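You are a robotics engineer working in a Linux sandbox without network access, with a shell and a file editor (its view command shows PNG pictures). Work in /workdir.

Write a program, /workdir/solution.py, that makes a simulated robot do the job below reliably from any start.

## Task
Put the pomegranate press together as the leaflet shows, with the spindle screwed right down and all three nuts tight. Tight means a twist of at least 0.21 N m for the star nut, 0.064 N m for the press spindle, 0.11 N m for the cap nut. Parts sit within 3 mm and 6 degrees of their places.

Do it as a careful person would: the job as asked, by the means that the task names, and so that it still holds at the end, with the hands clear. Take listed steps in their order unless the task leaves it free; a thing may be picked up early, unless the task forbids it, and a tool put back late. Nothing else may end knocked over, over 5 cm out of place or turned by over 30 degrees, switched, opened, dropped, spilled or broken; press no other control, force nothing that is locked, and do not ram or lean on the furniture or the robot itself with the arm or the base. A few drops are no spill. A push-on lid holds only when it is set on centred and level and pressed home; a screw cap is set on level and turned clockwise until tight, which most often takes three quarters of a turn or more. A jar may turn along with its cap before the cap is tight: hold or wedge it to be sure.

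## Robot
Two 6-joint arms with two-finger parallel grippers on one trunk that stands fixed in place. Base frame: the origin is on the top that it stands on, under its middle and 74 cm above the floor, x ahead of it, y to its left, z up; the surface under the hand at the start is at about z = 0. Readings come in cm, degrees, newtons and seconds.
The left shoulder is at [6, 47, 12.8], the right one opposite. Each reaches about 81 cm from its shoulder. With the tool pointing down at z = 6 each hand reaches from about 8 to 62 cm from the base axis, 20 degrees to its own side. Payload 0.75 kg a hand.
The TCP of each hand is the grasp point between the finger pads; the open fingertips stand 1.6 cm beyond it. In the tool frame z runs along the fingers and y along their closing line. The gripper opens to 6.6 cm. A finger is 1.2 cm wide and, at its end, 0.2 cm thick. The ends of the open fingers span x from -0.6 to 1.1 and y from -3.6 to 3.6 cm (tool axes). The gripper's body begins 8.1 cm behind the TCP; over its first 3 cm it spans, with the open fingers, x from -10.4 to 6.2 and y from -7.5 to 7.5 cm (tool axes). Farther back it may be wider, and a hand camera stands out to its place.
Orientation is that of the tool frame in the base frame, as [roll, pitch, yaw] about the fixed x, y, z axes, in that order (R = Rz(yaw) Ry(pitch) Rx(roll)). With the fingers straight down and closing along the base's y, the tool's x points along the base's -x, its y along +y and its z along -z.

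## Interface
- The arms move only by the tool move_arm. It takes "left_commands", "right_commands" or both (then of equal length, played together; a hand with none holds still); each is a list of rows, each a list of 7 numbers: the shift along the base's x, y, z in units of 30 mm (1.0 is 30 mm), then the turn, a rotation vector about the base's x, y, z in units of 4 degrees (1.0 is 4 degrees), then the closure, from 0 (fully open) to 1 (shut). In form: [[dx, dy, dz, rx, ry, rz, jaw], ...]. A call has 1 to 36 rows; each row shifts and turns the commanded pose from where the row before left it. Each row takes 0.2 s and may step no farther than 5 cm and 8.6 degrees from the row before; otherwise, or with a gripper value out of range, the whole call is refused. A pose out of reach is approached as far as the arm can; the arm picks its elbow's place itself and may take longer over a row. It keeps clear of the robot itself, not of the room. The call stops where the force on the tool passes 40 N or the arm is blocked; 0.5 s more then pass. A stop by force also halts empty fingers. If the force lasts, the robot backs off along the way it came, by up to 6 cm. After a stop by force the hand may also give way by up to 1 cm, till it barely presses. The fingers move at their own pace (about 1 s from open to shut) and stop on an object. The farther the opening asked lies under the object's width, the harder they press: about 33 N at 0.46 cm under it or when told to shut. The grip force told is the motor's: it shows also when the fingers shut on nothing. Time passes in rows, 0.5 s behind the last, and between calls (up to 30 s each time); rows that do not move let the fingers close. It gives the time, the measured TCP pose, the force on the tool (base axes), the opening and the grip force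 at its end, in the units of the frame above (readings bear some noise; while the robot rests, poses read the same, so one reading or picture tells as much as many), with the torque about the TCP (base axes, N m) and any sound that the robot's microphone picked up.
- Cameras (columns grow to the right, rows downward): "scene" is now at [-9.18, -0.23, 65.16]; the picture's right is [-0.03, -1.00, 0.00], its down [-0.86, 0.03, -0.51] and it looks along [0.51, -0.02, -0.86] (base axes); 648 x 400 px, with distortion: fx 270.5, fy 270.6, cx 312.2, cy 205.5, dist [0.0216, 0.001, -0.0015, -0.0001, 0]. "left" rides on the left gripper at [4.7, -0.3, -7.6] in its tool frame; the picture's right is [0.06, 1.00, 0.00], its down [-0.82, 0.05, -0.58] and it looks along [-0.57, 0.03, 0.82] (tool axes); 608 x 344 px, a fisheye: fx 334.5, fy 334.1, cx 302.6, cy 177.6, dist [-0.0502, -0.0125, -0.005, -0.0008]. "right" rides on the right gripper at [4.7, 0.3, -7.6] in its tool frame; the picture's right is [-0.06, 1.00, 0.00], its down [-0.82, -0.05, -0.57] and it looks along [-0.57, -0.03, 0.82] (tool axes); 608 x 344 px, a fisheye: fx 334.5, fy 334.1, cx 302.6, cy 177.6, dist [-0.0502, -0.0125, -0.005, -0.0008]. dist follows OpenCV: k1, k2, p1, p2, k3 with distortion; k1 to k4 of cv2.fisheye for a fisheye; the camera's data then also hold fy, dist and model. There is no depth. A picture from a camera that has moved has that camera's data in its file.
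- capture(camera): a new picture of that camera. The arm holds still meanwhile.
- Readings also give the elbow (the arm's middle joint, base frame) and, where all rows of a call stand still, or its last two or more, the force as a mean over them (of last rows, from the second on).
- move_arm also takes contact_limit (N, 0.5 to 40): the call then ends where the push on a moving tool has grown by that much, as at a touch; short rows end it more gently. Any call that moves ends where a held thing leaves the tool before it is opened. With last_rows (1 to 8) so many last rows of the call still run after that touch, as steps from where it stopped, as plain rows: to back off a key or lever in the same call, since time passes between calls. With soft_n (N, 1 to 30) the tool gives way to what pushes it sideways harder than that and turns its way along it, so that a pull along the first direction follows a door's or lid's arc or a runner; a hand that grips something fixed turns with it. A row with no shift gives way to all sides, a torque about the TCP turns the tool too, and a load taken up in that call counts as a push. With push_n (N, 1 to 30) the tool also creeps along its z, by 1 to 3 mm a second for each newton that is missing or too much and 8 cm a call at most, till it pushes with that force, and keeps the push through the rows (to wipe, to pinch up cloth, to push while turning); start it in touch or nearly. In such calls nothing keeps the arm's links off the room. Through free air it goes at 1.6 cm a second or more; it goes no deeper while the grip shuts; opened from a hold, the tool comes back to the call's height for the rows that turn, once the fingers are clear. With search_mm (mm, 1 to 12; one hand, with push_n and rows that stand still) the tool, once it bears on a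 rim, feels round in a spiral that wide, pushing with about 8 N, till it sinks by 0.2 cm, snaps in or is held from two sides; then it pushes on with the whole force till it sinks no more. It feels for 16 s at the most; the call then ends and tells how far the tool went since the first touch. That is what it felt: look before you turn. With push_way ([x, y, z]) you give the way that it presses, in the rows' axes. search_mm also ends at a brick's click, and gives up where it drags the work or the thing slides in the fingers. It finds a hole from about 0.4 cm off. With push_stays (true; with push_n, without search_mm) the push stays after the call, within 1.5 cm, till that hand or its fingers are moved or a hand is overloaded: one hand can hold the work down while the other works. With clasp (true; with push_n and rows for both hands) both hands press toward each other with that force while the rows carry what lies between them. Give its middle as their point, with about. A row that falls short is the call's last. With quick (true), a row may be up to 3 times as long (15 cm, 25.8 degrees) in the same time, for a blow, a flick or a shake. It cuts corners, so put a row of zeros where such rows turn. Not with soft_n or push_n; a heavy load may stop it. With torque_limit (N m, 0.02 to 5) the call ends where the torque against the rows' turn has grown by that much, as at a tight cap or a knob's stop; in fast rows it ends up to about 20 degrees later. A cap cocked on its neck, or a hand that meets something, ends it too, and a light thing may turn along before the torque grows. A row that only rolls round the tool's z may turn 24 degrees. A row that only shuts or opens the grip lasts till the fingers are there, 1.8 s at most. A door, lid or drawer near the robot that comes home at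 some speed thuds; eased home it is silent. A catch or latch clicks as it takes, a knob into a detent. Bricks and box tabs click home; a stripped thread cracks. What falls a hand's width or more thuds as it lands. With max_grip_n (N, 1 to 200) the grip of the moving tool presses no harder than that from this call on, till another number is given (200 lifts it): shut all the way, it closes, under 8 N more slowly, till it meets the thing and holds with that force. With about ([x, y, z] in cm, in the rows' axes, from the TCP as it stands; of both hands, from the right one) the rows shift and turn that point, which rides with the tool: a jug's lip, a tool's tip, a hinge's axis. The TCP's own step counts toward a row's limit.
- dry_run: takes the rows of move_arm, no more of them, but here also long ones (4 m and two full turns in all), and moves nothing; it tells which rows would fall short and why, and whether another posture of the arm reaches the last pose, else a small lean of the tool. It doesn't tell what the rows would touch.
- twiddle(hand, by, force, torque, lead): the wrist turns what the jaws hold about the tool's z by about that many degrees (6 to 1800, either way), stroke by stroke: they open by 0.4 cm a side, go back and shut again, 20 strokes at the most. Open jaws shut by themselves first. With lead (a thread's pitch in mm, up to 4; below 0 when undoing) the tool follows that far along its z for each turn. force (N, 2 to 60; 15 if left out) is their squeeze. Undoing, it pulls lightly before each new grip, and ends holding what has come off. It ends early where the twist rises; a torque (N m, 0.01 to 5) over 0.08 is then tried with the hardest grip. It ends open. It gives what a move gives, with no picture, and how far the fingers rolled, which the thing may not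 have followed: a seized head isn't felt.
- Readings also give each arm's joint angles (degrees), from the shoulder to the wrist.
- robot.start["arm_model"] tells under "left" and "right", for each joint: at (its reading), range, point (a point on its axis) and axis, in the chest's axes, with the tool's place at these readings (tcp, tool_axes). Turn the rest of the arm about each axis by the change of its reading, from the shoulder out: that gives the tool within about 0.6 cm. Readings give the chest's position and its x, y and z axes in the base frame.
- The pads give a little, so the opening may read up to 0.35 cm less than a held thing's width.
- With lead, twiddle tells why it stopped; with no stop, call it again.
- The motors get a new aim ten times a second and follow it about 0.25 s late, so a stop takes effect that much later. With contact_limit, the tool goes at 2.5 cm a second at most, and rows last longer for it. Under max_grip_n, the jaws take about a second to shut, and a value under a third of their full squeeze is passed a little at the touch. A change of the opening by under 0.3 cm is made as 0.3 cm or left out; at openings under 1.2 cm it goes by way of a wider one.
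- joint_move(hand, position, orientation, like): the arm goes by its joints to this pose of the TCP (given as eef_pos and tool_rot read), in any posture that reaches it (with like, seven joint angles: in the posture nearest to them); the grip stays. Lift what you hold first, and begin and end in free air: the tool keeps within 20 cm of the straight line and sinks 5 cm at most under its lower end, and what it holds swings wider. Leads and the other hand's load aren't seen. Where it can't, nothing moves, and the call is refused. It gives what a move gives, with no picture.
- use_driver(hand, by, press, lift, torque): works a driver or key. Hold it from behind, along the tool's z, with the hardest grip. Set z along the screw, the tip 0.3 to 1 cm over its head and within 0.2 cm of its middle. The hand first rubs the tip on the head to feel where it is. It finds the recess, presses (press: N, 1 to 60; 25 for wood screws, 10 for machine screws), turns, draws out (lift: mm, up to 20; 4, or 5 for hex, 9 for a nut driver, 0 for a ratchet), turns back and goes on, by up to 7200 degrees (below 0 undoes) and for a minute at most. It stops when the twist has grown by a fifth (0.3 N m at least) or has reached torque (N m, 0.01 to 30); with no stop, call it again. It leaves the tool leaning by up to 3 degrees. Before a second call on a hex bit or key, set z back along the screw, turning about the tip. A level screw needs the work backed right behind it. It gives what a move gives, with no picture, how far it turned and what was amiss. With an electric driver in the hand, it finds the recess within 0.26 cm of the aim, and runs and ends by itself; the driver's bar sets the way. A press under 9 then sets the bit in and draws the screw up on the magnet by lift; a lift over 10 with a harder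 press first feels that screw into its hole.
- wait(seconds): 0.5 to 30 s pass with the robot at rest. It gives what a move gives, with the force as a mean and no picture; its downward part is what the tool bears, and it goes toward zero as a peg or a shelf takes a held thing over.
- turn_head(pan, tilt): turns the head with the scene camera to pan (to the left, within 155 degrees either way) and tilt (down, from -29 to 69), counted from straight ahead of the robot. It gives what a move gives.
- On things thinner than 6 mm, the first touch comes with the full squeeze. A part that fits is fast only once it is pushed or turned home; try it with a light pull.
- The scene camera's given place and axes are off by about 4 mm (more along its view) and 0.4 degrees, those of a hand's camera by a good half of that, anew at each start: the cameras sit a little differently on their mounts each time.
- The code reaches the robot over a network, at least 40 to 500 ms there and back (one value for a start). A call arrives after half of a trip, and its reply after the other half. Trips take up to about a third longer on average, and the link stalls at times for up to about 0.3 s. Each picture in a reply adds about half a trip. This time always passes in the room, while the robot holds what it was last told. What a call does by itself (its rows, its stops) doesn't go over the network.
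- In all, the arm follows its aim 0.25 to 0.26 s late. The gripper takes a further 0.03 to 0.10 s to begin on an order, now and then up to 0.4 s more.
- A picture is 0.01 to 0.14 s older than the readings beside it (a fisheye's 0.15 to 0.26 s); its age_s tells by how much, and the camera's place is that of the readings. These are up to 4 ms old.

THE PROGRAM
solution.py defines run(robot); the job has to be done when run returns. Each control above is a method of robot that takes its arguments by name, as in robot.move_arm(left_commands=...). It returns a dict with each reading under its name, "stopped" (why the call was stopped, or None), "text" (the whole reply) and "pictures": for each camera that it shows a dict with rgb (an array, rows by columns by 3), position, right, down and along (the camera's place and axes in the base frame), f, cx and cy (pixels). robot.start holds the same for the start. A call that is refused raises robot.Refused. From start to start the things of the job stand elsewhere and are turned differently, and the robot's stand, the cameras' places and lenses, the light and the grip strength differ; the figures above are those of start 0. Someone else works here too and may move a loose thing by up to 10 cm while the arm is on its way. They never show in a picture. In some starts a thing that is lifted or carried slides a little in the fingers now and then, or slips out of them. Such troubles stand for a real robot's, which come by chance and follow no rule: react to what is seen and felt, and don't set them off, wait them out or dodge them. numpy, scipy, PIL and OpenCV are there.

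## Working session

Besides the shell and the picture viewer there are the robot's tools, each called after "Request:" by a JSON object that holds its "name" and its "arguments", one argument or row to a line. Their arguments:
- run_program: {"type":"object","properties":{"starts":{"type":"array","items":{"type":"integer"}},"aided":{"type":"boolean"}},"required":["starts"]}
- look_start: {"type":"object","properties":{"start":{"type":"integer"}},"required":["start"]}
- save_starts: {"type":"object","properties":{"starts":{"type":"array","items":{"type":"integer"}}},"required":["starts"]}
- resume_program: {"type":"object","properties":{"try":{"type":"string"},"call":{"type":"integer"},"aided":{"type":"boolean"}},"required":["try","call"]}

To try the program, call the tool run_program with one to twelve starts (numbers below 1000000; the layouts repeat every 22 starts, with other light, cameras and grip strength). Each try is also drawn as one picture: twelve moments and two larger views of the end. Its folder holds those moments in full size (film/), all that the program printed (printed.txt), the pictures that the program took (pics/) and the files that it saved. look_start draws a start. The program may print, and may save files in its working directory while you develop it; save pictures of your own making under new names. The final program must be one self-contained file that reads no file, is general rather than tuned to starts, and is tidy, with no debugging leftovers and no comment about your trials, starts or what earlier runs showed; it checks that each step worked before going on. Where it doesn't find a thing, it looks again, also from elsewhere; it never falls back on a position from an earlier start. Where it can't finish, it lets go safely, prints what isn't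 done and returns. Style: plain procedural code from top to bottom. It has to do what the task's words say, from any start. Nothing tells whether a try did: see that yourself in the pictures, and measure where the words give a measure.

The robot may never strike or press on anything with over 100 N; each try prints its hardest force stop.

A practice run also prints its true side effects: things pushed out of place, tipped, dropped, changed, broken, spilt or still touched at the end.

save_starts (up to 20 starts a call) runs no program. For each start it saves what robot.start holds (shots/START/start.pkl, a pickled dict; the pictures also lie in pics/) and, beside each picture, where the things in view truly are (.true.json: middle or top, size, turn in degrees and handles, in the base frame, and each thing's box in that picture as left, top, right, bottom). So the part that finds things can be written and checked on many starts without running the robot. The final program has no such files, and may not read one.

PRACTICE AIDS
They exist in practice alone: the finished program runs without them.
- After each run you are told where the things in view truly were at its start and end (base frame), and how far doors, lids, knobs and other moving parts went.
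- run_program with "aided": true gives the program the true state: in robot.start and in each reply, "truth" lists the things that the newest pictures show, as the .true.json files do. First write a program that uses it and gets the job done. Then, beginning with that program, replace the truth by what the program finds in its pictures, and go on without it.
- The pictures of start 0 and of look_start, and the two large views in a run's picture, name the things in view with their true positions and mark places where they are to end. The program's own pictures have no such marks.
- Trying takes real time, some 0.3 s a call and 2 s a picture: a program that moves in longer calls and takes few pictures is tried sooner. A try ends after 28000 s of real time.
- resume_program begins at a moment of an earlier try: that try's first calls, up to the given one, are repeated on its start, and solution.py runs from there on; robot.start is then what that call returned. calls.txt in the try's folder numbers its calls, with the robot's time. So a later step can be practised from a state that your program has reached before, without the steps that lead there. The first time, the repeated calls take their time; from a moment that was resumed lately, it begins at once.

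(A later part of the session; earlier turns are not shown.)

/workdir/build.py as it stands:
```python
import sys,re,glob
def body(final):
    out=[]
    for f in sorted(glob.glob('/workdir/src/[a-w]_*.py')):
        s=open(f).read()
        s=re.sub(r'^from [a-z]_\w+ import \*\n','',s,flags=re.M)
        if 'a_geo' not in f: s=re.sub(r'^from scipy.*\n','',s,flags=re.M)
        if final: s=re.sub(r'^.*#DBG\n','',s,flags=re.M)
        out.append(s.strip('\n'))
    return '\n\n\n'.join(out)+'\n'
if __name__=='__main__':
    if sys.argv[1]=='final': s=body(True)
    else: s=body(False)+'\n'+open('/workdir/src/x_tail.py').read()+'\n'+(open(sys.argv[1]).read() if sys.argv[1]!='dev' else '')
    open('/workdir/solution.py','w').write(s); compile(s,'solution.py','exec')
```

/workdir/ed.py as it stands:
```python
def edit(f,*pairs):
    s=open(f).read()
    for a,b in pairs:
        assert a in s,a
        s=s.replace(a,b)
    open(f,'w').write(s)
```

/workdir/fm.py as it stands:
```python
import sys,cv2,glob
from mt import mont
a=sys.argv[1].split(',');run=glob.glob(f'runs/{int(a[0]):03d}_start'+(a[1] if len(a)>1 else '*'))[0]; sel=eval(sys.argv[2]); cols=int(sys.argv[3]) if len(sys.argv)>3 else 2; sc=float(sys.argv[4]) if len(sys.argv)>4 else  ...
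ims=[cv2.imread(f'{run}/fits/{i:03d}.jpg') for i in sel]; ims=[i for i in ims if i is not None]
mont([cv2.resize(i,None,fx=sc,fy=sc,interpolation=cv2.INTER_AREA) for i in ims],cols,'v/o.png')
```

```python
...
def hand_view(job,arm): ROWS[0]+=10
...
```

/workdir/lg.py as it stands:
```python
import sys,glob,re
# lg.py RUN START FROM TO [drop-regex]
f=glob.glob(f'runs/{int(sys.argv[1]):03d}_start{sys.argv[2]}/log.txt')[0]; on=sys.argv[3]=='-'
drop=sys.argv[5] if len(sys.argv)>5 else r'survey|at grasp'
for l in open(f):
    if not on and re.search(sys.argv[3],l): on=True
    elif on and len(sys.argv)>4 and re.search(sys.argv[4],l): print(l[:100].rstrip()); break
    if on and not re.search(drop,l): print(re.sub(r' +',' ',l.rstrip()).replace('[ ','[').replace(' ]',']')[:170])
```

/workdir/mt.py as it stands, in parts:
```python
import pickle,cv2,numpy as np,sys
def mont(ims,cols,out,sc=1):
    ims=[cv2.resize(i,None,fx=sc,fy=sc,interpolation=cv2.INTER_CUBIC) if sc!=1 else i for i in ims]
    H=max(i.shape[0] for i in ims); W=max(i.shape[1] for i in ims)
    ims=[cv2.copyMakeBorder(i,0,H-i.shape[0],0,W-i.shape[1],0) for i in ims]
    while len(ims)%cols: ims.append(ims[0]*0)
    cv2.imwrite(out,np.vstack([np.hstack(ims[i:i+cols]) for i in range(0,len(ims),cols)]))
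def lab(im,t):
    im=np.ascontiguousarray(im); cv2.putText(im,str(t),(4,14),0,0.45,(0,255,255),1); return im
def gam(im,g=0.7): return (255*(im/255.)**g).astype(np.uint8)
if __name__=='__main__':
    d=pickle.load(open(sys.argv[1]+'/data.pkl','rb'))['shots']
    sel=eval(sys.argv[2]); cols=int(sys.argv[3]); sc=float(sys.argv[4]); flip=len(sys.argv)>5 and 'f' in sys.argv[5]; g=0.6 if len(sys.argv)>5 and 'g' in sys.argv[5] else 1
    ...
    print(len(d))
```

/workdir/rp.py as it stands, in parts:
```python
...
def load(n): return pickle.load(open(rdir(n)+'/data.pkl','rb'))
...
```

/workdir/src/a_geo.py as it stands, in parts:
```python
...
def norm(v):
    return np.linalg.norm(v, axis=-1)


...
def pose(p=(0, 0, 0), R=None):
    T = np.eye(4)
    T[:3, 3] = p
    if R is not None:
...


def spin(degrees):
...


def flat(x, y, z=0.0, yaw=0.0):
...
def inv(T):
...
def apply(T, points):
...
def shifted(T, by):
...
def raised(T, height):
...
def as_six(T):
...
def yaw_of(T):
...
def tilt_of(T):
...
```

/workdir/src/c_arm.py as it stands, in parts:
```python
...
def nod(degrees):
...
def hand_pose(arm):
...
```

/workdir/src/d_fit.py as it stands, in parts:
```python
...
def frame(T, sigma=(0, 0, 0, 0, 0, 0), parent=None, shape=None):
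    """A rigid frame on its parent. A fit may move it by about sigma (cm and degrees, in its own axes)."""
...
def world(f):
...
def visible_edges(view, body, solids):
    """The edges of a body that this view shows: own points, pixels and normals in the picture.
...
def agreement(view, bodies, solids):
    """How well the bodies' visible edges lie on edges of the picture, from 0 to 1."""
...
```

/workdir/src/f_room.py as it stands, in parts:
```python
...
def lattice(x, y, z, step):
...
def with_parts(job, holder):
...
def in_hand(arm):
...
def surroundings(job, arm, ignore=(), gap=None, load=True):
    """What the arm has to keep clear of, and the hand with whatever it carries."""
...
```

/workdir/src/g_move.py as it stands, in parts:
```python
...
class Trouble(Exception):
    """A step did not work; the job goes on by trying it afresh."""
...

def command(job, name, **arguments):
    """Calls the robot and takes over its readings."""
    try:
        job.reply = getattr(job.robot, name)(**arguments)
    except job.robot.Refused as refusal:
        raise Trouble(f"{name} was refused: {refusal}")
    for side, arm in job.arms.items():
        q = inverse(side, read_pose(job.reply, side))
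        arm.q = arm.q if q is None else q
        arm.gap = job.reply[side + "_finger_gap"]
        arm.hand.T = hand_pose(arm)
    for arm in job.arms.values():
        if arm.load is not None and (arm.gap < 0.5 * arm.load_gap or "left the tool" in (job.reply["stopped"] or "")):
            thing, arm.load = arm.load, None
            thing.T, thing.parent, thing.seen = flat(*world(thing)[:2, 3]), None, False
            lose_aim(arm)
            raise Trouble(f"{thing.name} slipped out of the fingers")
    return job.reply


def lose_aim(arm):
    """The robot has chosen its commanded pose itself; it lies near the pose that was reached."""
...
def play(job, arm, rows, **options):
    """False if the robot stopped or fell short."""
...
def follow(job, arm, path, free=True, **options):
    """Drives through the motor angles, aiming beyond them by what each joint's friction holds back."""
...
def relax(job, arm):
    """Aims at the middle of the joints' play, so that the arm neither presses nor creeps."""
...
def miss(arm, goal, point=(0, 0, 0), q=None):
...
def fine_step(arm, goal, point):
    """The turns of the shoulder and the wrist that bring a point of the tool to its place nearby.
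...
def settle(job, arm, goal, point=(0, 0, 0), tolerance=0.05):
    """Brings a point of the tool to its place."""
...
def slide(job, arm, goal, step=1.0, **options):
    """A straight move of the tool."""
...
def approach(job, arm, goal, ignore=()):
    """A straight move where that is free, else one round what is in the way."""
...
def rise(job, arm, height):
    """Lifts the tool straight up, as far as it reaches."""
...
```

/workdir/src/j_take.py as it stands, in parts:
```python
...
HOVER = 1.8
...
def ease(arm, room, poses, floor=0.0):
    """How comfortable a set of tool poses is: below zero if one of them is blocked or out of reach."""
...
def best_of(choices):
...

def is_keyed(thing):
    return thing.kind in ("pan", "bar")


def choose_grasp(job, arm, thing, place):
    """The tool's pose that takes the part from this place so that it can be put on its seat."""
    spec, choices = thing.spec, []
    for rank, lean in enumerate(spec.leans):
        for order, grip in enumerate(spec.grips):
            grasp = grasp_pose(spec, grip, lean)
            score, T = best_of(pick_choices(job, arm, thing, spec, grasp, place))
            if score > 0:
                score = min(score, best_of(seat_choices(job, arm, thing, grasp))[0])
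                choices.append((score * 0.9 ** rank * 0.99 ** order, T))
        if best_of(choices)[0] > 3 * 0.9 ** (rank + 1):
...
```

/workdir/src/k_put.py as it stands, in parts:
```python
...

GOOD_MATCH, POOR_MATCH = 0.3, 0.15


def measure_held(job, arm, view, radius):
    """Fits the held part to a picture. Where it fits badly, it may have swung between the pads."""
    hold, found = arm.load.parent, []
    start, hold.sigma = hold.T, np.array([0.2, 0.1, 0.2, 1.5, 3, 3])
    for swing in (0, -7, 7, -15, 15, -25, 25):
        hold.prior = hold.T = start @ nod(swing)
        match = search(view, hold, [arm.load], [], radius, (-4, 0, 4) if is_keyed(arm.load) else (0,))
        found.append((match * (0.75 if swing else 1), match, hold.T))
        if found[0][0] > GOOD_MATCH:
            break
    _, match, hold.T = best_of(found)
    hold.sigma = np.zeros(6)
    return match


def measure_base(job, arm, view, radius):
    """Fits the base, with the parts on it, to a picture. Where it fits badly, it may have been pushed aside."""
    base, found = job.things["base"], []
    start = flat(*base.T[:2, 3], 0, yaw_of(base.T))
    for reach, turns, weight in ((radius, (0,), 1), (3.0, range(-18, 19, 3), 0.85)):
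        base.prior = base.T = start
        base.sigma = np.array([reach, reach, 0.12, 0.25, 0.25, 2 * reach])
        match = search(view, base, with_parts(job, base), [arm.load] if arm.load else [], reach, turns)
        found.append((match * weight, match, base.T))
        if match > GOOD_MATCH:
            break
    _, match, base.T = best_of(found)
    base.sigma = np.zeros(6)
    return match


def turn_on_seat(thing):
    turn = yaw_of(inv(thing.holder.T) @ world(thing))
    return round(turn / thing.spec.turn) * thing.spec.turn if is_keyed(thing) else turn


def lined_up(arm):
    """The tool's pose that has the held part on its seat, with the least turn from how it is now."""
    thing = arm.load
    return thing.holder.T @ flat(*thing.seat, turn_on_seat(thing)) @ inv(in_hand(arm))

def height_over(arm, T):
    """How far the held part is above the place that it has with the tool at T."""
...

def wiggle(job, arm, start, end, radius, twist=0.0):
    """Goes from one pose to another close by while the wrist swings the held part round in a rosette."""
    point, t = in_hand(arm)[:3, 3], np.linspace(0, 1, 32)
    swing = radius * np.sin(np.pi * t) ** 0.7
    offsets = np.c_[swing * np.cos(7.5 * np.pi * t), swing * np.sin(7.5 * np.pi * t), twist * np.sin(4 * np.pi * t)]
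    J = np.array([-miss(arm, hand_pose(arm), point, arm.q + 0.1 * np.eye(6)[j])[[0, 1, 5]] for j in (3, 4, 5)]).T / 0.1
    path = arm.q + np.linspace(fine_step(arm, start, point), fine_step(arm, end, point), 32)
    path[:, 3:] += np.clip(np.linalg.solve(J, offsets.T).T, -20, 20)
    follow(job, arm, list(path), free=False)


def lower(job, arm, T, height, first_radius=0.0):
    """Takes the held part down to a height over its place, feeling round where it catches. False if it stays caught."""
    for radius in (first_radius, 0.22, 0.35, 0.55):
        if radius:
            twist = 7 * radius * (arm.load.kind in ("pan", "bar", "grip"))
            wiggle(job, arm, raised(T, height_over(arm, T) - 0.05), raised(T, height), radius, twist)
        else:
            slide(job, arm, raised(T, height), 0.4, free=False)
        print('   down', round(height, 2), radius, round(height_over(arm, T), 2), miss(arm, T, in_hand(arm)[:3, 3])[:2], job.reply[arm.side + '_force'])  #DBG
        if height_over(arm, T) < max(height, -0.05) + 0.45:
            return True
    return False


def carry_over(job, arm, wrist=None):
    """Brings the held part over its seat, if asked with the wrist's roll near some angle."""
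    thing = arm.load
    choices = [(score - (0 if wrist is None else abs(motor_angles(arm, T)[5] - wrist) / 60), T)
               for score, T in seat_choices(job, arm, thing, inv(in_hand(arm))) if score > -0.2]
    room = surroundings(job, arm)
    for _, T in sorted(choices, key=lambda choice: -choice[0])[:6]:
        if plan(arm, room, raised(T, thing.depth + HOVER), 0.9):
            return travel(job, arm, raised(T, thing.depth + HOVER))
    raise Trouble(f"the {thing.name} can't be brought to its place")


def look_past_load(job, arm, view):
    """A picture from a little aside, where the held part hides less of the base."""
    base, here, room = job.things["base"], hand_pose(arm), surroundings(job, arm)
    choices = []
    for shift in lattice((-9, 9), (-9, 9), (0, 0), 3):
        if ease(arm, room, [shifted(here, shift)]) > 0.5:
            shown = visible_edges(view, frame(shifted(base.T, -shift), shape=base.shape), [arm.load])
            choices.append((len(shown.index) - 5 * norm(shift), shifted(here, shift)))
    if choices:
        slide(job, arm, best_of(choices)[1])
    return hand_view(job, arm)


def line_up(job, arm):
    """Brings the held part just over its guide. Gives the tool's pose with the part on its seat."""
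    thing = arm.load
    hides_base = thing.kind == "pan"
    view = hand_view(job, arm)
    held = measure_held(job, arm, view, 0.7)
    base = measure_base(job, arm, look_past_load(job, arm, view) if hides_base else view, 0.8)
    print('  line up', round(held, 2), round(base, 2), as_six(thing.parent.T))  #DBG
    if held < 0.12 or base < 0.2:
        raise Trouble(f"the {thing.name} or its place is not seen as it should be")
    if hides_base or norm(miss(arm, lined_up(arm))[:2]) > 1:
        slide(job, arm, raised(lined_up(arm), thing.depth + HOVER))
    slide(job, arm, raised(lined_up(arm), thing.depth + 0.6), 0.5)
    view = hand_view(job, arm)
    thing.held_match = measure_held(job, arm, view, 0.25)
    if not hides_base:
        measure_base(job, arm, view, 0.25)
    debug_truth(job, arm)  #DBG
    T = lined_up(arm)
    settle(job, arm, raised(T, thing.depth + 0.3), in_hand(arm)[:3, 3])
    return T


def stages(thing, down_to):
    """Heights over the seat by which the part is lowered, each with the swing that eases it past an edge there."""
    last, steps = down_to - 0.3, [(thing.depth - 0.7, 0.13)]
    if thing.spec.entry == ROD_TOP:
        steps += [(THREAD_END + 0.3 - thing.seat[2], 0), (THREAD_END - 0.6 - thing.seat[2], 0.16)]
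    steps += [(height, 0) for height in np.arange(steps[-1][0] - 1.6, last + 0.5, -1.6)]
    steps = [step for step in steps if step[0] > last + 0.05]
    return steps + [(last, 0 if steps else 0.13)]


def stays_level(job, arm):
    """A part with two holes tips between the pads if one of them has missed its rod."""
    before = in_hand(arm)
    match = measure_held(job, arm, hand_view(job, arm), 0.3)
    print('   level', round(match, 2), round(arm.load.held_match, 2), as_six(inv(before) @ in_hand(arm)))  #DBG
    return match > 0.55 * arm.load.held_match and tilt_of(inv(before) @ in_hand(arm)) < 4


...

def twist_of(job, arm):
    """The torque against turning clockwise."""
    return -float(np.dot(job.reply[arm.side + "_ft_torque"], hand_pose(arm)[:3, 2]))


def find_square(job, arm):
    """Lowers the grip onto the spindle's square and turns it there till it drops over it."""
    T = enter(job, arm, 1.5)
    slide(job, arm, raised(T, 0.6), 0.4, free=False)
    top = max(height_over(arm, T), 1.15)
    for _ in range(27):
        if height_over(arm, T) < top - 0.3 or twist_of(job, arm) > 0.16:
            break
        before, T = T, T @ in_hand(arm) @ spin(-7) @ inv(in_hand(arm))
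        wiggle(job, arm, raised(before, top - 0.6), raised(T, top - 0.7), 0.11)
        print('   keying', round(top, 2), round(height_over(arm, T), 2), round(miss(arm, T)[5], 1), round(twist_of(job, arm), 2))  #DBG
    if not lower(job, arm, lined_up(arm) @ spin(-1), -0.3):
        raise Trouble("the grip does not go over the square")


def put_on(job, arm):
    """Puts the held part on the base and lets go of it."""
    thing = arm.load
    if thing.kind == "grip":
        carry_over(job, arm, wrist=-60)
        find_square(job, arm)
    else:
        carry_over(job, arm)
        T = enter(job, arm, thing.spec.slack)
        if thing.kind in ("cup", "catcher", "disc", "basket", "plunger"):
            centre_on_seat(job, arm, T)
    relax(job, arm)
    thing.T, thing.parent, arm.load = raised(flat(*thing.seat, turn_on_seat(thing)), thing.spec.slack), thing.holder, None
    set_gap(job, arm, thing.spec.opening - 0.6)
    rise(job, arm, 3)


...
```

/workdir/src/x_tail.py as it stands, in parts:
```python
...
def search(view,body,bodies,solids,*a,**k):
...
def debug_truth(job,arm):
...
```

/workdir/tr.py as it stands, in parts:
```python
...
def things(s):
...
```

```bash
cd /workdir && python - <<'E'
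from ed import edit
s=open('src/k_put.py').read()
a=s.index('def measure_held'); b=s.index('def turn_on_seat')
s=s[:a]+'''def measure_held(job, arm, view, radius):
    """Fits the held part to a picture. It may sit as before, have slid a little or have swung between the pads."""
    hold, start = arm.load.parent, arm.load.parent.T
    little, much = (0.1, 0.05, 0.1, 0.5, 0.4, 2), (0.2, 0.1, 0.2, 1.5, 3, 3)
    match, doubt = agreement(view, [arm.load], []), 0.95 if radius > 0.5 else 0.75
    found = [(match, match, start)]
    for sigma, swing, weight in [(little, 0, 1), (much, 0, 0.85)] + [(much, swing, 0.7) for swing in (-7, 7, -15, 15, -25, 25)]:
        if swing and max(match for _, match, _ in found[:3]) > GOOD_MATCH:
            break
        hold.prior = hold.T = start @ nod(swing)
        hold.sigma = np.array(sigma)
        match = search(view, hold, [arm.load], [], radius, (-4, 0, 4) if is_keyed(arm.load) else (0,))
        found.append((match * weight * doubt, match, hold.T))
    _, match, hold.T = best_of(found)
    hold.sigma = np.zeros(6)
    return match


def aim_view(view, thing):
    """For a part with one guide, the edges near that guide count most."""
    view.focus = None if thing is None or is_keyed(thing) else apply(thing.holder.T, (*thing.seat[:2], thing.spec.entry))


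def measure_base(job, arm, view, radius):
    """Fits the base, with the parts on it, to a picture. Where it fits badly, it may have been pushed aside."""
    base, found = job.things["base"], []
    start = flat(*base.T[:2, 3], 0, yaw_of(base.T))
    tries = [(radius, (0,), 0.5, 1)] if radius < 0.3 else [(radius, range(-6, 7, 3), 3, 1), (3.0, range(-18, 19, 3), 6, 0.85)]
    aim_view(view, arm.load)
    for reach, turns, turn, weight in tries:
        parts = [frame(part.T, (*[0.12 if part.kind in WITH_PLAY else 0.05] * 2, 0.05, 0, 0, 0.5 * is_keyed(part)), base, part.shape)
                 for part in with_parts(job, base)[1:]]
        base.prior = base.T = start
        base.sigma = np.array([reach, reach, 0.12, 0.25, 0.25, turn])
        match = search(view, base, [base] + parts, [arm.load] if arm.load else [], reach, turns)
        found.append((match * weight * (weight == 1 or match > GOOD_MATCH), match, base.T))
        if match > GOOD_MATCH or tilt_of(world(view.camera)) < 125:
            break
    _, match, base.T = best_of(found)
    base.sigma, view.focus = np.zeros(6), None
    return match


'''+s[b:]
a=s.index('def wiggle'); b=s.index('def carry_over')
s=s[:a]+'''def wiggle(job, arm, start, end, radius, twist=0.0):
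    """Goes from one pose to another close by while the wrist swings the held part round in a rosette."""
    point, t = in_hand(arm)[:3, 3], np.linspace(0, 1, 32 if radius < 0.2 else 64)
    swing, angle = radius * np.sin(np.pi * t) ** 0.7, 0.74 * np.arange(len(t))
    offsets = np.c_[swing * np.cos(angle), swing * np.sin(angle), twist * np.sin(4 * np.pi * t)]
    J = np.array([-miss(arm, hand_pose(arm), point, arm.q + 0.1 * np.eye(6)[j])[[0, 1, 5]] for j in (3, 4, 5)]).T / 0.1
    path = arm.q + np.linspace(fine_step(arm, start, point), fine_step(arm, end, point), len(t))
    path[:, 3:] += np.clip(np.linalg.solve(J, offsets.T).T, -20, 20)
    follow(job, arm, list(path), free=False)


def lower(job, arm, T, height, first_radius=0.0):
    """Takes the held part down to a height over its place, feeling round where it catches. False if it stays caught."""
    for radius in (first_radius, 0.22, 0.33, 0.45):
        if radius:
            twist = 7 * radius * (arm.load.kind in ("pan", "bar", "grip"))
            wiggle(job, arm, raised(T, height_over(arm, T) - 0.05), raised(T, height), radius, twist)
        else:
            slide(job, arm, raised(T, height), 0.4, free=False)
        print('   down', round(height, 2), radius, round(height_over(arm, T), 2), miss(arm, T, in_hand(arm)[:3, 3])[:2], job.reply[arm.side + '_force'])  #DBG
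        if height_over(arm, T) < max(height, -0.05) + (0.33 if 0 < radius < 0.2 else 0.45):
            return True
    return False


'''+s[b:]
a=s.index('def look_past_load'); b=s.index('def stages')
s=s[:a]+'''def look_past_load(job, arm, view):
    """A picture from a little aside, where more of the base and its parts show beside the held part."""
    here, room = hand_pose(arm), surroundings(job, arm)
    bodies = [job.things["bar"]] * 3 * job.things["bar"].done + with_parts(job, arm.load.holder)
    choices = []
    for shift in lattice((-9, 9), (-9, 9), (-6 * (arm.load.kind == "spindle"), 0), 3):
        if ease(arm, room, [shifted(here, shift)]) > 1.8:
            moved = [frame(shifted(world(body), -shift), shape=body.shape) for body in bodies if body.kind not in WITH_PLAY]
            shown = sum(len(visible_edges(view, body, [arm.load]).index) for body in moved)
            choices.append((np.log(shown + 20) - 0.025 * norm(shift), shifted(here, shift)))
    if choices:
        approach(job, arm, best_of(choices)[1])
    return hand_view(job, arm)


def line_up(job, arm):
    """Brings the held part just over its guide. Gives the tool's pose with the part on its seat."""
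    thing = arm.load
    hides_base = thing.kind in ("pan", "bar", "spindle")
    view = hand_view(job, arm)
    held = measure_held(job, arm, view, 0.7)
    base = measure_base(job, arm, look_past_load(job, arm, view) if hides_base else view, 0.8)
    print('  line up', round(held, 2), round(base, 2), as_six(thing.parent.T))  #DBG
    if held < 0.12 or base < 0.2:
        raise Trouble(f"the {thing.name} or its place is not seen as it should be")
    if hides_base or norm(miss(arm, lined_up(arm))[:2]) > 1:
        approach(job, arm, raised(lined_up(arm), thing.depth + HOVER))
    slide(job, arm, raised(lined_up(arm), thing.depth + 0.6), 0.5)
    view = hand_view(job, arm)
    thing.held_match = measure_held(job, arm, view, 0.25)
    if not is_keyed(thing):
        measure_base(job, arm, view, 0.25)
    debug_truth(job, arm)  #DBG
    T = lined_up(arm)
    settle(job, arm, raised(T, thing.depth + 0.3), in_hand(arm)[:3, 3])
    return T


'''+s[b:]
a=s.index('def stays_level'); b=s.index('def twist_of')
s=s[:a]+'''def stays_put(job, arm):
    """A part that has missed its guide tips or slides between the pads instead of going down."""
    thing, before = arm.load, in_hand(arm)
    match = measure_held(job, arm, hand_view(job, arm), 0.5)
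    moved = inv(before) @ in_hand(arm)
    print('   level', round(match, 2), round(thing.held_match, 2), as_six(moved))  #DBG
    return match > 0.55 * thing.held_match and tilt_of(moved) < (4 if is_keyed(thing) else 9) and moved[2, 3] < 0.5


def enter(job, arm, down_to):
    """Threads the held part onto its guide and lowers it to this height over its seat. Gives the seated pose."""
    thing = arm.load
    first, *others = stages(thing, down_to)
    for _ in range(4):
        T = line_up(job, arm)
        entered = lower(job, arm, T, *first) and (not is_keyed(thing) or stays_put(job, arm))
        entered = entered and all(lower(job, arm, T, *stage) for stage in others)
        if entered and (not thing.spec.slack or stays_put(job, arm)):
            return T
        rise(job, arm, thing.depth + HOVER - height_over(arm, T))
    raise Trouble(f"the {thing.name} does not go into its place")


def centre_on_seat(job, arm, T):
    """Holds a part that has play on its seat just over the middle of that play."""
    point = in_hand(arm)[:3, 3]
    slide(job, arm, raised(T, min(height_over(arm, T), 0.3) + 0.2))
    view = hand_view(job, arm)
    measure_held(job, arm, view, 0.25)
    measure_base(job, arm, view, 0.25)
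    debug_truth(job, arm)  #DBG
    goal = shifted(T, (apply(lined_up(arm), point) - apply(T, point)) * (1, 1, 0))
    settle(job, arm, raised(goal, height_over(arm, T)), point, 0.04)
    print('   centred', miss(arm, goal, point), (goal - T)[:2, 3])  #DBG


'''+s[b:]
open('src/k_put.py','w').write(s)
edit('src/k_put.py',('''        if thing.kind in ("cup", "catcher", "disc", "basket", "plunger"):
            centre_on_seat(job, arm, T)
    relax(job, arm)
''','''    if thing.kind in WITH_PLAY:
        centre_on_seat(job, arm, T)
    else:
        relax(job, arm)
'''),('GOOD_MATCH, POOR_MATCH = 0.3, 0.15\n','GOOD_MATCH, POOR_MATCH = 0.3, 0.15\nWITH_PLAY = ("cup", "catcher", "disc", "basket", "plunger")\n'),
('''    if not lower(job, arm, lined_up(arm) @ spin(-1), -0.3):
        raise Trouble("the grip does not go over the square")
''','''    if not lower(job, arm, lined_up(arm) @ spin(-1), -0.3):
        raise Trouble("the grip does not go over the square")
    return T
'''),('        find_square(job, arm)\n','        T = find_square(job, arm)\n'))
edit('src/g_move.py',('''            thing, arm.load = arm.load, None
            thing.T, thing.parent, thing.seen = flat(*world(thing)[:2, 3]), None, False
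            lose_aim(arm)
            raise Trouble(f"{thing.name} slipped out of the fingers")
    return job.reply
''','''            raise lose_load(arm)
    return job.reply


def lose_load(arm):
    """A part that slips out over its seat is looked for there first."""
    thing, arm.load = arm.load, None
    on_base = inv(thing.holder.T) @ world(thing)
    if norm(on_base[:2, 3] - thing.seat[:2]) < 0.8:
        put_on_seat(thing)
    else:
        thing.T, thing.parent, thing.seen = flat(*world(thing)[:2, 3]), None, False
    lose_aim(arm)
    return Trouble(f"the {thing.name} slipped out of the fingers")
'''),('''def command(job''','''def is_keyed(thing):
    return thing.kind in ("pan", "bar")


def turn_on_seat(thing):
    turn = yaw_of(inv(thing.holder.T) @ world(thing))
    return round(turn / thing.spec.turn) * thing.spec.turn if is_keyed(thing) else turn


def put_on_seat(thing):
    thing.T, thing.parent = raised(flat(*thing.seat, turn_on_seat(thing)), thing.spec.slack), thing.holder


def command(job'''))
edit('src/j_take.py',('''def is_keyed(thing):
    return thing.kind in ("pan", "bar")


''',''))
edit('src/k_put.py',('''def turn_on_seat(thing):
    turn = yaw_of(inv(thing.holder.T) @ world(thing))
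    return round(turn / thing.spec.turn) * thing.spec.turn if is_keyed(thing) else turn


''',''),('''    thing.T, thing.parent, arm.load = raised(flat(*thing.seat, turn_on_seat(thing)), thing.spec.slack), thing.holder, None
''','''    put_on_seat(thing)
    arm.load = None
'''))
E
python lg.py 23 104 '== pan' 'Not fitted' 'survey|at grasp' | head -48
```

```text
== pan call 193 shot 43 t=433.7
 grasp -9
 handover left 2.41 (5.44, array([14.5, -1.5]))
 look 0.45 0.84 [-0.68 -0.2 0.01] 0
 look 0.38 0.62 [-0.02 -0.01 0.03] 0
 look 0.35 0.45 [-0. 0.01 -0.] 0
 gap 5.38 17.3
 look 0.13 0.5 [1.28 -0.09 0.] 0
Trouble: the disc is not where it was seen.
 grasp -9
 handover left 2.41 (5.44, array([10., -9.]))
 look 0.22 0.85 [-0.51 -0.13 -0.04] 0
 look 0.17 0.49 [0.2 0.03 -0.03] 0
 look 0.14 0.41 [-0.16 -0.01 -0.05] 0
 gap 5.03 19.9
 look 0.18 0.81 [0.84 -0.28 -0.04] 0
Trouble: the disc is not where it was seen.
 grasp 2.41
 look 0.22 0.28 [-0.27 -0.32 -0.05] 0
 look 0.16 0.32 [0.06 0.03 -0.] 0
 look 0.15 0.22 [-0.07 -0.11 -0.07] 0
 gap 5.34 19.6
 line up 0.15 0.41 [-0.22 -0.07 1.02 -0.37 2.87 -0.02]
 est-true (mid) [0.56 0.47 -0.88] tilt 0.4 19.0 yaw
 down 0.18 0.13 0.34 [-0.03 -0.18] [-3.6, -5.9, 1.1]
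 down -0.3 0 0.33 [-0.25 -0.28] [6.6, 8.4, 3.0]
 centred [-0.08 -0.11 -0.3 -0.13 0.04 0.05] [-3.3, -4.6, 5.5]
 seated 0.14@-0.22 0.11@-0.14 0.10@1.13 [-0.09 0.04] | true [-0.87 -0.58 7.32] tilt 16 yaw 157 base [35.5 -6.2 -92.]
 seated 0.25@1.16 0.19@1.24 0.16@1.36 [-0.19 -0.21] | true [-0.87 -0.58 7.32] tilt 16 yaw 157 base [35.5 -6.2 -92.]
 seated 0.26@1.08 0.22@1.13 0.22@1.17 [0. -0.14] | true [-0.87 -0.58 7.32] tilt 16 yaw 157 base [35.5 -6.2 -92.]
 seated 0.11@0.13 0.15@0.99 0.15@1.05 [0.01 -0.01] | true [-0.87 -0.58 7.32] tilt 16 yaw 157 base [35.5 -6.2 -92.]
Trouble: the disc is not on its seat.
 grasp 2.41
 look 0.19 0.84 [0.18 -0.09 -0.06] 0
Trouble: the disc is not where it was seen.
 grasp 2.41
 look 0.18 0.19 [-0.09 -0.08 0.01] 0
Trouble: the disc is not where it was seen.
 sweep ['disc'] {}
 sweep ['disc'] {}
 sweep ['disc'] {}
 sweep ['disc'] {}
 sweep ['disc'] {}
 sweep ['disc'] {}
 sweep ['disc'] {}
 sweep ['disc'] {}
 sweep ['disc'] {}
 sweep ['disc'] {}
```

```bash
cd /workdir && python fm.py 23,104 '[44,46,47,48,50,52,53,55,56]' 3 .6
```

```text
[ WARN:0@0.022] global loadsave.cpp:275 findDecoder imread_('runs/023_start104/fits/055.jpg'): can't open/read file: check file path/integrity
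```

View /workdir/v/o.png

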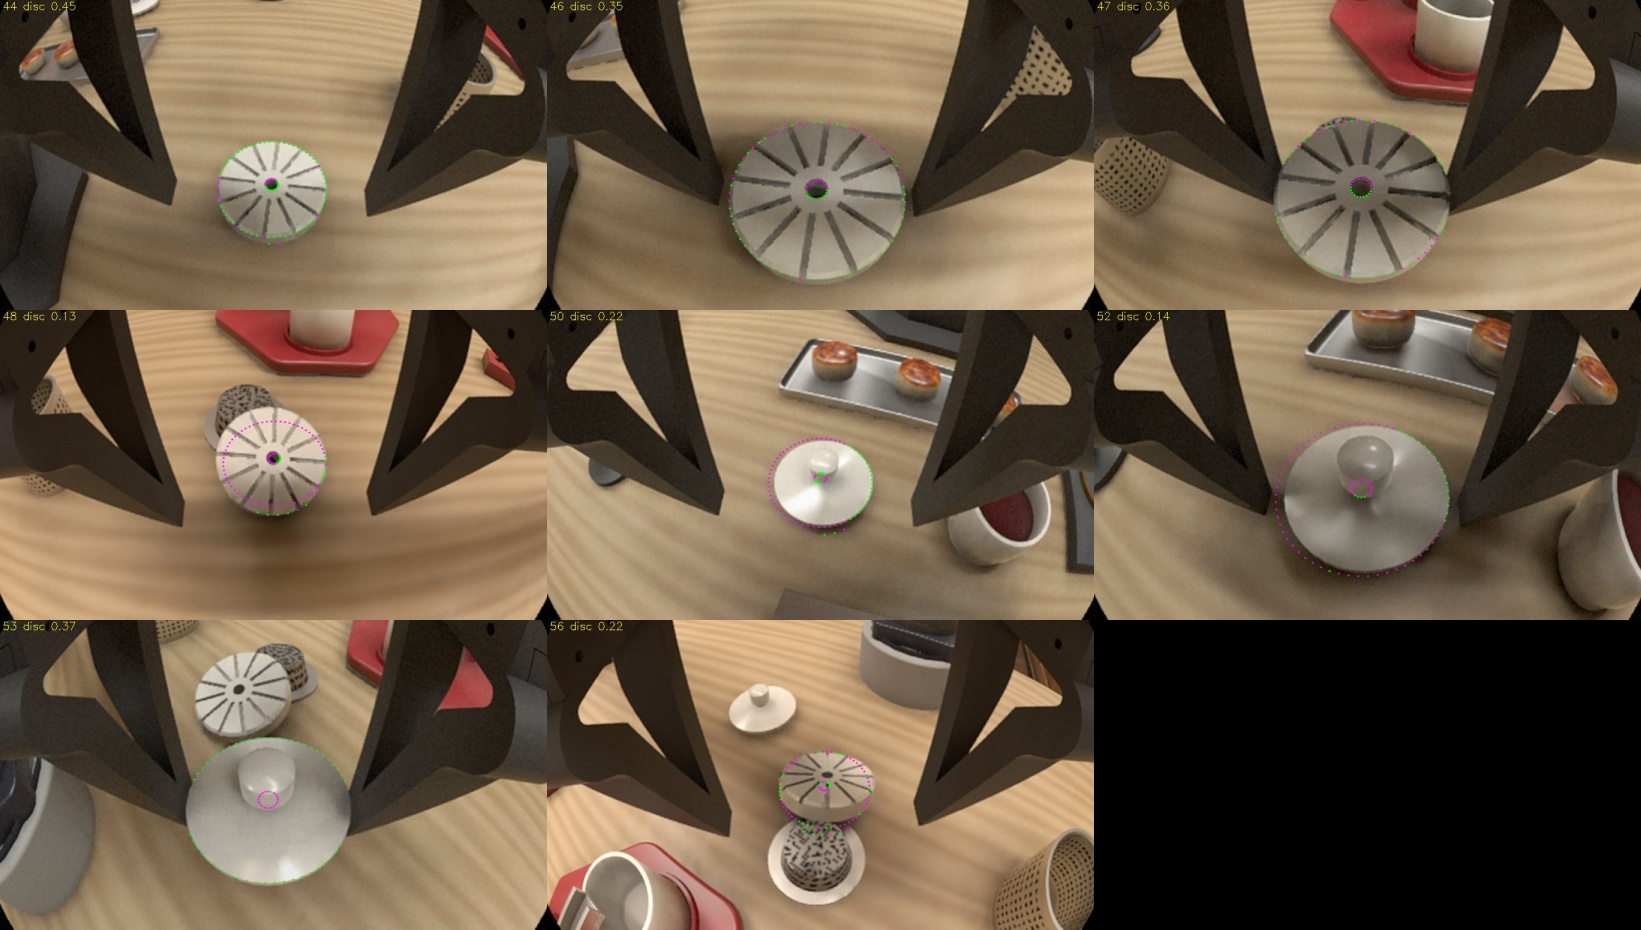

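```bash
cd /workdir && python lg.py 23 104 '== cup' '== pan' 'survey|at grasp|look' | head -40; python - <<'E'
exec(open('/workdir/rp.py').read())
last=None
for f in sorted(glob.glob('runs/023_start104/shots/*.pkl'))[18:46]:
    s=pickle.load(open(f,'rb'))
    for o in s['truth'] or []:
        if o['name']=='seed catcher' and (last is None or norm(np.array(o['centre'])-last)>.3): last=np.array(o['centre']); print(f[-7:-4],s['call'],o['centre'],o['tilt'])
E
```

```text
== cup call 60 shot 17 t=136.6
 grasp 2.41
 gap 5.26 9.5
 line up 0.49 0.45 [0.31 -0.01 0.69 0.05 0.95 0.01]
 est-true (mid) [-0. -0.08 0.08] tilt 0.0 1.0 yaw
 down 1.05 0.13 1.01 [0. -0.07] [-1.0, -2.0, 1.1]
 down -0.3 0 -0.09 [0. -0.03] [0.7, 1.9, 6.5]
 centred [-0.07 -0.11 0.09 -0.37 0.45 0.09] [-0.8, -1.7, 0.7]
 seated 0.55@0.08 0.44@0.09 0.43@0.14 [-0.02 0.08] | true [-0.04 -8.31 3.7] tilt 0 yaw -81 base [35.4 -6.3 -93.]
== catcher call 95 shot 23 t=208.5
 grasp -0.8
 calibrated left [1.91 0.83 1.02 1.1 0.65] [-0.01 -0.07 -0.16 -0.26 1.68 0.89 0.2 0.16 0.14 -0.3 0.05 -0.06]
 handover left 1.6 (0.24, array([14.5, -1.5]))
 gap 0.23 32.7
 gap 0.31 33.1
 line up 0.27 0.37 [0.5 -0.16 1.29 -0.02 -1.87 -1.77]
 est-true (mid) [0.5 0.03 -0.14] tilt 0.2 3.0 yaw 0.0
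 down 12.1 0.13 12.6 [-0.01 0.07] [-3.3, -4.3, 4.0]
 down 12.1 0.22 12.48 [0.02 0.04] [-1.8, -2.7, 6.4]
 level 0.38 0.28 [-0.03 0.14 0.45 2.54 0.62 -0.65]
 down 11.4 0 12.64 [0.02 0.04] [2.6, 8.8, 9.5]
 down 11.4 0.22 12.41 [0.12 -0.02] [-6.1, -4.1, 7.9]
 down 11.4 0.35 11.15 [-0.09 0.28] [-2.7, -5.2, -0.8]
 down 10.5 0.16 10.38 [-0.13 0.32] [-1.6, -5.3, -1.3]
 down 8.9 0 8.79 [-0.05 0.29] [6.4, 7.8, 1.4]
 down 7.3 0 7.25 [-0.05 0.29] [1.6, -0.7, 1.8]
 down 5.7 0 5.63 [-0.04 0.28] [2.0, -1.6, 2.0]
 down 4.1 0 4.1 [-0.06 0.27] [1.3, -1.7, 2.0]
 down 2.5 0 2.35 [-0.06 0.26] [0.7, -0.5, 1.8]
 down 0.9 0 0.85 [-0.06 0.28] [0.9, -0.4, 2.0]
 down -0.3 0 -0.02 [-0.07 0.28] [-0.5, -4.1, 5.1]
 seated 0.41@0.06 0.27@0.20 0.11@0.54 [-0.01 0.02]
== pan call 193 shot 43 t=433.7
018 64 [51.1, -45.8, 1.0] 0
021 76 [26.9, -5.8, 8.3] 1
022 78 [27.2, -5.9, 6.9] 1
023 95 [27.1, -5.8, 4.7] 0
```

```bash
cd /workdir && python fm.py 23,104 '[33,34,35,36,37,38,39,40,41,42,43]' 4 .45 2>/dev/null
```

```text
(no output)
```

View /workdir/v/o.png

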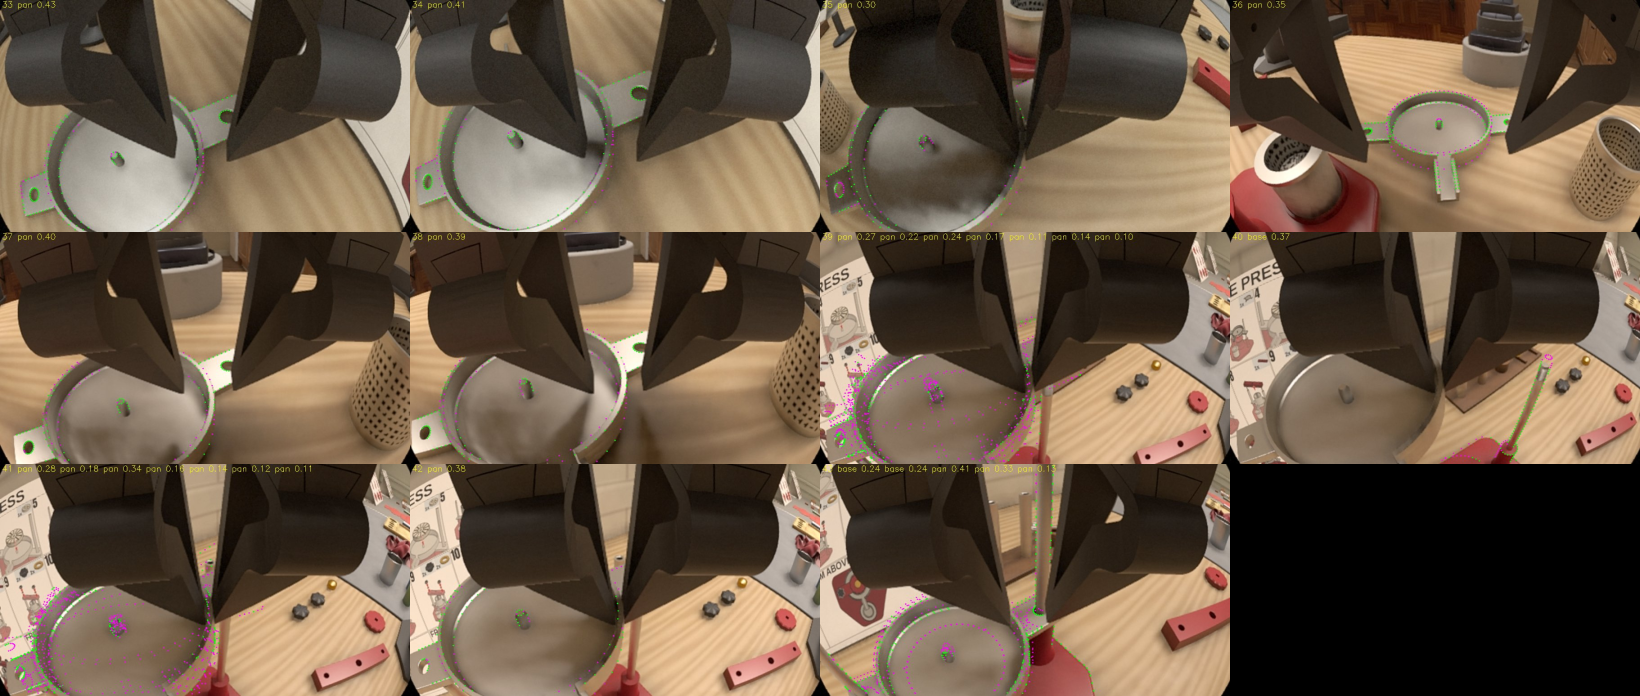

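```bash
cd /workdir && ls runs/023_start104/film | head -20; python - <<'E'
exec(open('/workdir/rp.py').read())
for i in range(35,50):
    s=pickle.load(open(f'runs/023_start104/shots/{i:03d}.pkl','rb'))
    print(i,s['call'],[(o['name'][-6:],o['centre'],o['tilt']) for o in s['truth'] or [] if o['name'] in('seed catcher','juice pan')])
L=load((23,104))['log']
for k in range(150,168):
    n,kw,r=L[k]
    if n!='capture': print(k+1,n,len(kw.get('right_commands',[])),r['right_eef_pos'],r['right_tool_rot'],r['right_force'])
E
```

```text
00_0s.png
01_39s.png
02_74s.png
03_128s.png
04_192s.png
05_285s.png
06_363s.png
07_504s.png
08_673s.png
09_772s.png
10_864s.png
11_943s.png
35 136 [('atcher', [27.1, -5.8, 4.7], 0), ('ce pan', [16.3, -0.4, 4.8], 0)]
36 148 [('atcher', [27.1, -5.8, 4.7], 0), ('ce pan', [16.8, -0.8, 0.8], 0)]
37 152 [('atcher', [27.1, -5.8, 4.7], 0), ('ce pan', [16.8, -0.8, 0.8], 0)]
38 155 [('atcher', [27.1, -5.8, 4.7], 0), ('ce pan', [16.8, -0.9, 0.8], 0)]
39 164 [('atcher', [27.1, -5.8, 4.7], 0), ('ce pan', [33.8, -6.1, 21.6], 2)]
40 166 [('atcher', [27.1, -5.8, 4.7], 0), ('ce pan', [37.0, 0.1, 20.3], 4)]
41 169 [('atcher', [27.1, -5.8, 4.7], 0), ('ce pan', [33.5, -5.8, 20.6], 3)]
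42 178 []
43 193 []
44 199 []
45 202 []
46 204 []
47 209 []
48 221 [('atcher', [19.1, -0.2, 1.0], 180), ('ce pan', [34.0, -6.1, 7.0], 0)]
49 225 [('atcher', [19.1, -0.2, 1.0], 180), ('ce pan', [34.0, -6.1, 7.0], 0)]
151 move_arm 5 [15.46, 2.62, 4.05] [-177.7, 20.6, 6.8] [1.0, 2.5, -1.4]
153 move_arm 8 [15.52, 2.82, 2.71] [-177.2, 20.3, 7.2] [-1.9, -5.2, -0.6]
154 move_arm 5 [15.39, 2.57, 2.67] [-177.4, 20.3, 7.0] [-1.6, -6.7, -1.3]
156 move_arm 2 [15.38, 2.59, 2.7] [-177.5, 20.3, 6.8] [-1.4, -3.8, 0.4]
157 move_arm 2 [15.38, 2.6, 2.7] [-177.5, 20.2, 6.8] [-0.5, -2.9, 0.9]
158 move_arm 7 [15.45, 2.71, 3.78] [-177.6, 20.2, 7.0] [3.1, 7.4, -1.5]
159 move_arm 5 [15.37, 2.44, 3.74] [-177.9, 20.4, 6.9] [0.9, 0.0, -2.5]
160 move_arm 5 [15.38, 2.77, 4.28] [-177.0, 19.8, 6.9] [2.5, 6.7, -1.8]
161 joint_move 0 [15.49, 2.89, 4.38] [-176.8, 19.4, 7.1] [-0.9, -1.6, -2.0]
162 move_arm 36 [32.7, -9.67, 30.69] [-176.3, 17.8, 161.3] [0.6, 0.7, -5.0]
163 move_arm 9 [33.12, -10.18, 23.42] [-177.6, 19.1, 153.4] [3.1, 4.1, -0.5]
165 move_arm 11 [36.37, -3.9, 22.51] [-176.6, 19.0, 154.0] [4.0, 7.7, -1.7]
167 move_arm 11 [32.66, -9.96, 23.56] [-177.2, 16.9, 151.7] [-1.6, -3.4, -6.8]
168 move_arm 7 [32.79, -9.8, 22.41] [-177.5, 16.8, 151.8] [1.0, 1.2, -3.4]
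```

```bash
cd /workdir && python - <<'E'
exec(open('/workdir/rp.py').read())
L=load((23,104))['log']
for k in range(169,199):
    n,kw,r=L[k]
    if n!='capture': print(k+1,n,len(kw.get('right_commands',[])),len(kw.get('left_commands',[])),r['right_eef_pos'],r['right_tool_rot'],r['right_force'],r['right_finger_gap'])
E
cat e5.py; ls runs/023_start104; grep -n "def pan_shape" -A22 src/e_parts.py
```

```text
170 move_arm 5 0 [32.88, -9.85, 22.3] [-177.4, 16.9, 152.1] [3.0, 7.0, 1.8] 0.31
171 move_arm 5 0 [32.93, -9.82, 22.01] [-177.5, 17.0, 151.9] [0.6, 0.6, -1.2] 0.31
172 move_arm 5 0 [32.93, -9.82, 21.96] [-177.5, 17.0, 152.0] [2.9, 5.6, 0.9] 0.31
173 move_arm 5 0 [32.93, -9.84, 21.97] [-177.4, 17.0, 152.0] [0.0, -0.1, -2.0] 0.31
174 move_arm 5 0 [32.92, -9.84, 21.98] [-177.5, 17.0, 152.0] [0.0, 0.9, -2.1] 0.31
175 move_arm 5 0 [32.89, -9.79, 21.95] [-177.6, 16.8, 151.7] [-1.3, -0.9, -4.1] 0.31
176 move_arm 35 0 [32.97, -9.79, 21.52] [-177.0, 17.2, 151.6] [-3.3, -4.3, 4.0] 0.31
177 move_arm 35 0 [32.94, -9.76, 21.41] [-176.9, 17.1, 151.6] [-1.8, -2.7, 6.4] 0.27
179 move_arm 6 0 [32.9, -9.84, 21.41] [-179.0, 16.9, 150.9] [2.6, 8.8, 9.5] 0.27
180 move_arm 35 0 [32.81, -9.77, 21.2] [-178.6, 17.2, 151.2] [-6.1, -4.1, 7.9] 0.27
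181 move_arm 35 0 [33.01, -9.98, 20.09] [-176.7, 17.5, 151.3] [-2.7, -5.2, -0.8] 0.23
182 move_arm 35 0 [33.08, -9.99, 19.39] [-175.8, 17.2, 151.6] [-1.6, -5.3, -1.3] 0.23
183 move_arm 8 0 [32.99, -10.02, 17.71] [-177.0, 17.0, 151.3] [6.4, 7.8, 1.4] 0.23
184 move_arm 7 0 [32.97, -10.03, 16.14] [-177.3, 17.2, 151.1] [1.6, -0.7, 1.8] 0.23
185 move_arm 7 0 [32.96, -10.03, 14.53] [-177.2, 17.2, 151.1] [2.0, -1.6, 2.0] 0.23
186 move_arm 7 0 [32.98, -10.03, 13.0] [-177.2, 17.1, 151.1] [1.3, -1.7, 2.0] 0.23
187 move_arm 8 0 [32.99, -10.04, 11.24] [-177.3, 17.1, 151.2] [0.7, -0.5, 1.8] 0.23
188 move_arm 7 0 [32.98, -10.06, 9.73] [-177.4, 17.1, 151.0] [0.9, -0.4, 2.0] 0.23
189 move_arm 6 0 [32.98, -10.07, 8.85] [-177.6, 17.1, 150.9] [-0.5, -4.1, 5.1] 0.23
190 move_arm 1 0 [32.99, -10.07, 8.84] [-177.7, 17.1, 150.7] [2.1, 4.9, 0.5] 0.23
191 move_arm 2 0 [32.98, -10.07, 8.84] [-177.7, 17.1, 150.7] [2.3, 3.0, -1.0] 1.64
192 move_arm 9 0 [32.89, -10.23, 11.77] [-177.8, 17.2, 150.5] [2.5, 6.3, 0.6] 1.64
194 move_arm 36 0 [26.64, -53.85, 27.21] [179.7, 0.3, 168.1] [-1.0, 1.5, 2.6] 1.64
195 move_arm 1 0 [26.64, -53.85, 27.2] [179.6, 0.3, 168.1] [0.4, -1.3, -1.2] 1.64
196 move_arm 0 2 [26.65, -53.86, 27.23] [179.6, 0.4, 168.1] [1.5, -1.6, -0.2] 1.64
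197 move_arm 0 36 [26.65, -53.88, 27.31] [179.7, 0.6, 168.1] [0.5, -0.5, 0.6] 1.64
198 move_arm 0 5 [26.65, -53.88, 27.32] [179.7, 0.7, 168.1] [2.4, 0.3, 0.7] 1.64
def tru(job,arm,thing,tag=''):
    hand_view(job,arm); r=job.reply
    print('   ',tag,'q6',round(arm.q[5],1),'gap',arm.gap,'twist',round(twist_of(job,arm),2),r['right_force'],truly(job,thing),'t',r['time'])
def start_on(job,arm,thing):
    fetch(job,thing); carry_over(job,arm,wrist=0); T=line_up(job,arm)
    ok=lower(job,arm,T,thing.depth-.85,.12); tru(job,arm,thing,'lowered')
    let_go(job,arm); set_gap(job,arm,4.2); tru(job,arm,thing,'released')
    thing.T=flat(*thing.seat[:2],18.5,yaw_of(thing.T))
    m,off=measure_seated(job,arm,thing,hand_view(job,arm),(-20,0,20)); print('   seen',m,off)
    p=world(thing)[:3,3]; T=tool_pose((p[0],p[1],19.5),yaw_of(hand_pose(arm))+180)
    settle(job,arm,T,(0,0,.5),.05); relax(job,arm); tru(job,arm,thing,'centred')
def exp(robot):
    job=restore(robot,'021_start83','washer 2'); arm=job.arms['right']
    for t in job.things.values():
        if hasattr(t,'spec'): t.spec=PARTS[t.kind]
    thing=job.things['star 1']; start_on(job,arm,thing)
    for k in range(4):
        r=command(job,'twiddle',hand='right',by=900,force=5,torque=.3,lead=1.25); print([l for l in r['text'].split('\n') if not l.startswith(('left','right_','chest','head','time'))],r['stopped'])
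        tru(job,arm,thing,'twiddled')
    lose_aim(arm); arm.jaw=1-arm.gap/6.6
    set_gap(job,arm,4.2); rise(job,arm,3); check_seated(job,arm,thing); mark(job,'s1')
    thing=job.things['star 2']; start_on(job,arm,thing)
    for k in range(10):
        roll(job,arm,-150-arm.q[5]); set_gap(job,arm,0,3); g=arm.gap; f=job.reply['right_finger_force']
        ok=roll(job,arm,150-arm.q[5],torque_limit=.06); tru(job,arm,thing,f'stroke {g} {f} {ok}'); set_gap(job,arm,3.9,3)
        if not ok: break
    for k in range(5):
        set_gap(job,arm,4.2); roll(job,arm,-30-arm.q[5]); tru(job,arm,thing,'open'); set_gap(job,arm,0); tw=[]
        for j in range(4+3*k):
            roll(job,arm,3); tw.append(round(twist_of(job,arm),2))
        print('   twists',tw); tru(job,arm,thing,'held')
    set_gap(job,arm,4.2); tru(job,arm,thing,'open'); rise(job,arm,3)
def run(robot): logged(exp,robot)
calls.txt
data.pkl
film
film.png
fits
log.txt
pics
printed.txt
shots
solution.py
state_catcher.pkl
state_cup.pkl
state_pan.pkl
state_ready.pkl
58:def pan_shape():
59-    shape = turned([(0, 0), (4.68, 0), (4.68, 1.6), (4.44, 1.6), (4.42, 0.42), (0.28, 0.42), (0.28, 1.25), (0, 1.25)],
60-                   [(4.68, 1.6, 64), (4.44, 1.6, 64), (4.32, 0.42, 48), (4.68, 0, 48), (0.18, 1.28, 8)],
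61-                   [(4.68, 0, 4.68, 1.6, 4), (0.28, 0.42, 0.28, 1.1, 3)])
62-    for x in RODS:
63-        side = np.sign(x)
64-        add_block(shape, (4.55 * side, 8.2 * side), (-1.28, 1.28), (0, 0.42), (10, 8))
65-        add_ring(shape, 0.47, 0.42, (x, 0), 20)
66-        add_block(shape, (0.53 * side, 0.74 * side), (-4.7, -7.75), (0, 1.16), (0, 10))
67-        shape.posts.append((x, 0, 1.7, 0.45))
68-    shape.posts += [(0, -5.5, 1, 1.2), (0, -7, 1, 1.2)]
69-    return shape
70-
71-
72-def bar_shape():
73-    shape = new_shape()
74-    add_block(shape, (-8.2, 8.2), (-1.6, 1.6), (0, 1.8), (60, 14), foot=True)
75-    for x, radius in ((RODS[0], 0.475), (0, 0.68), (RODS[1], 0.475)):
76-        add_ring(shape, radius, 1.8, (x, 0), 24)
77-    shape.posts = [(x, 0, 1.8, 1.8) for x in np.linspace(-6.8, 6.8, 9)]
78-    return shape
79-
80-
```

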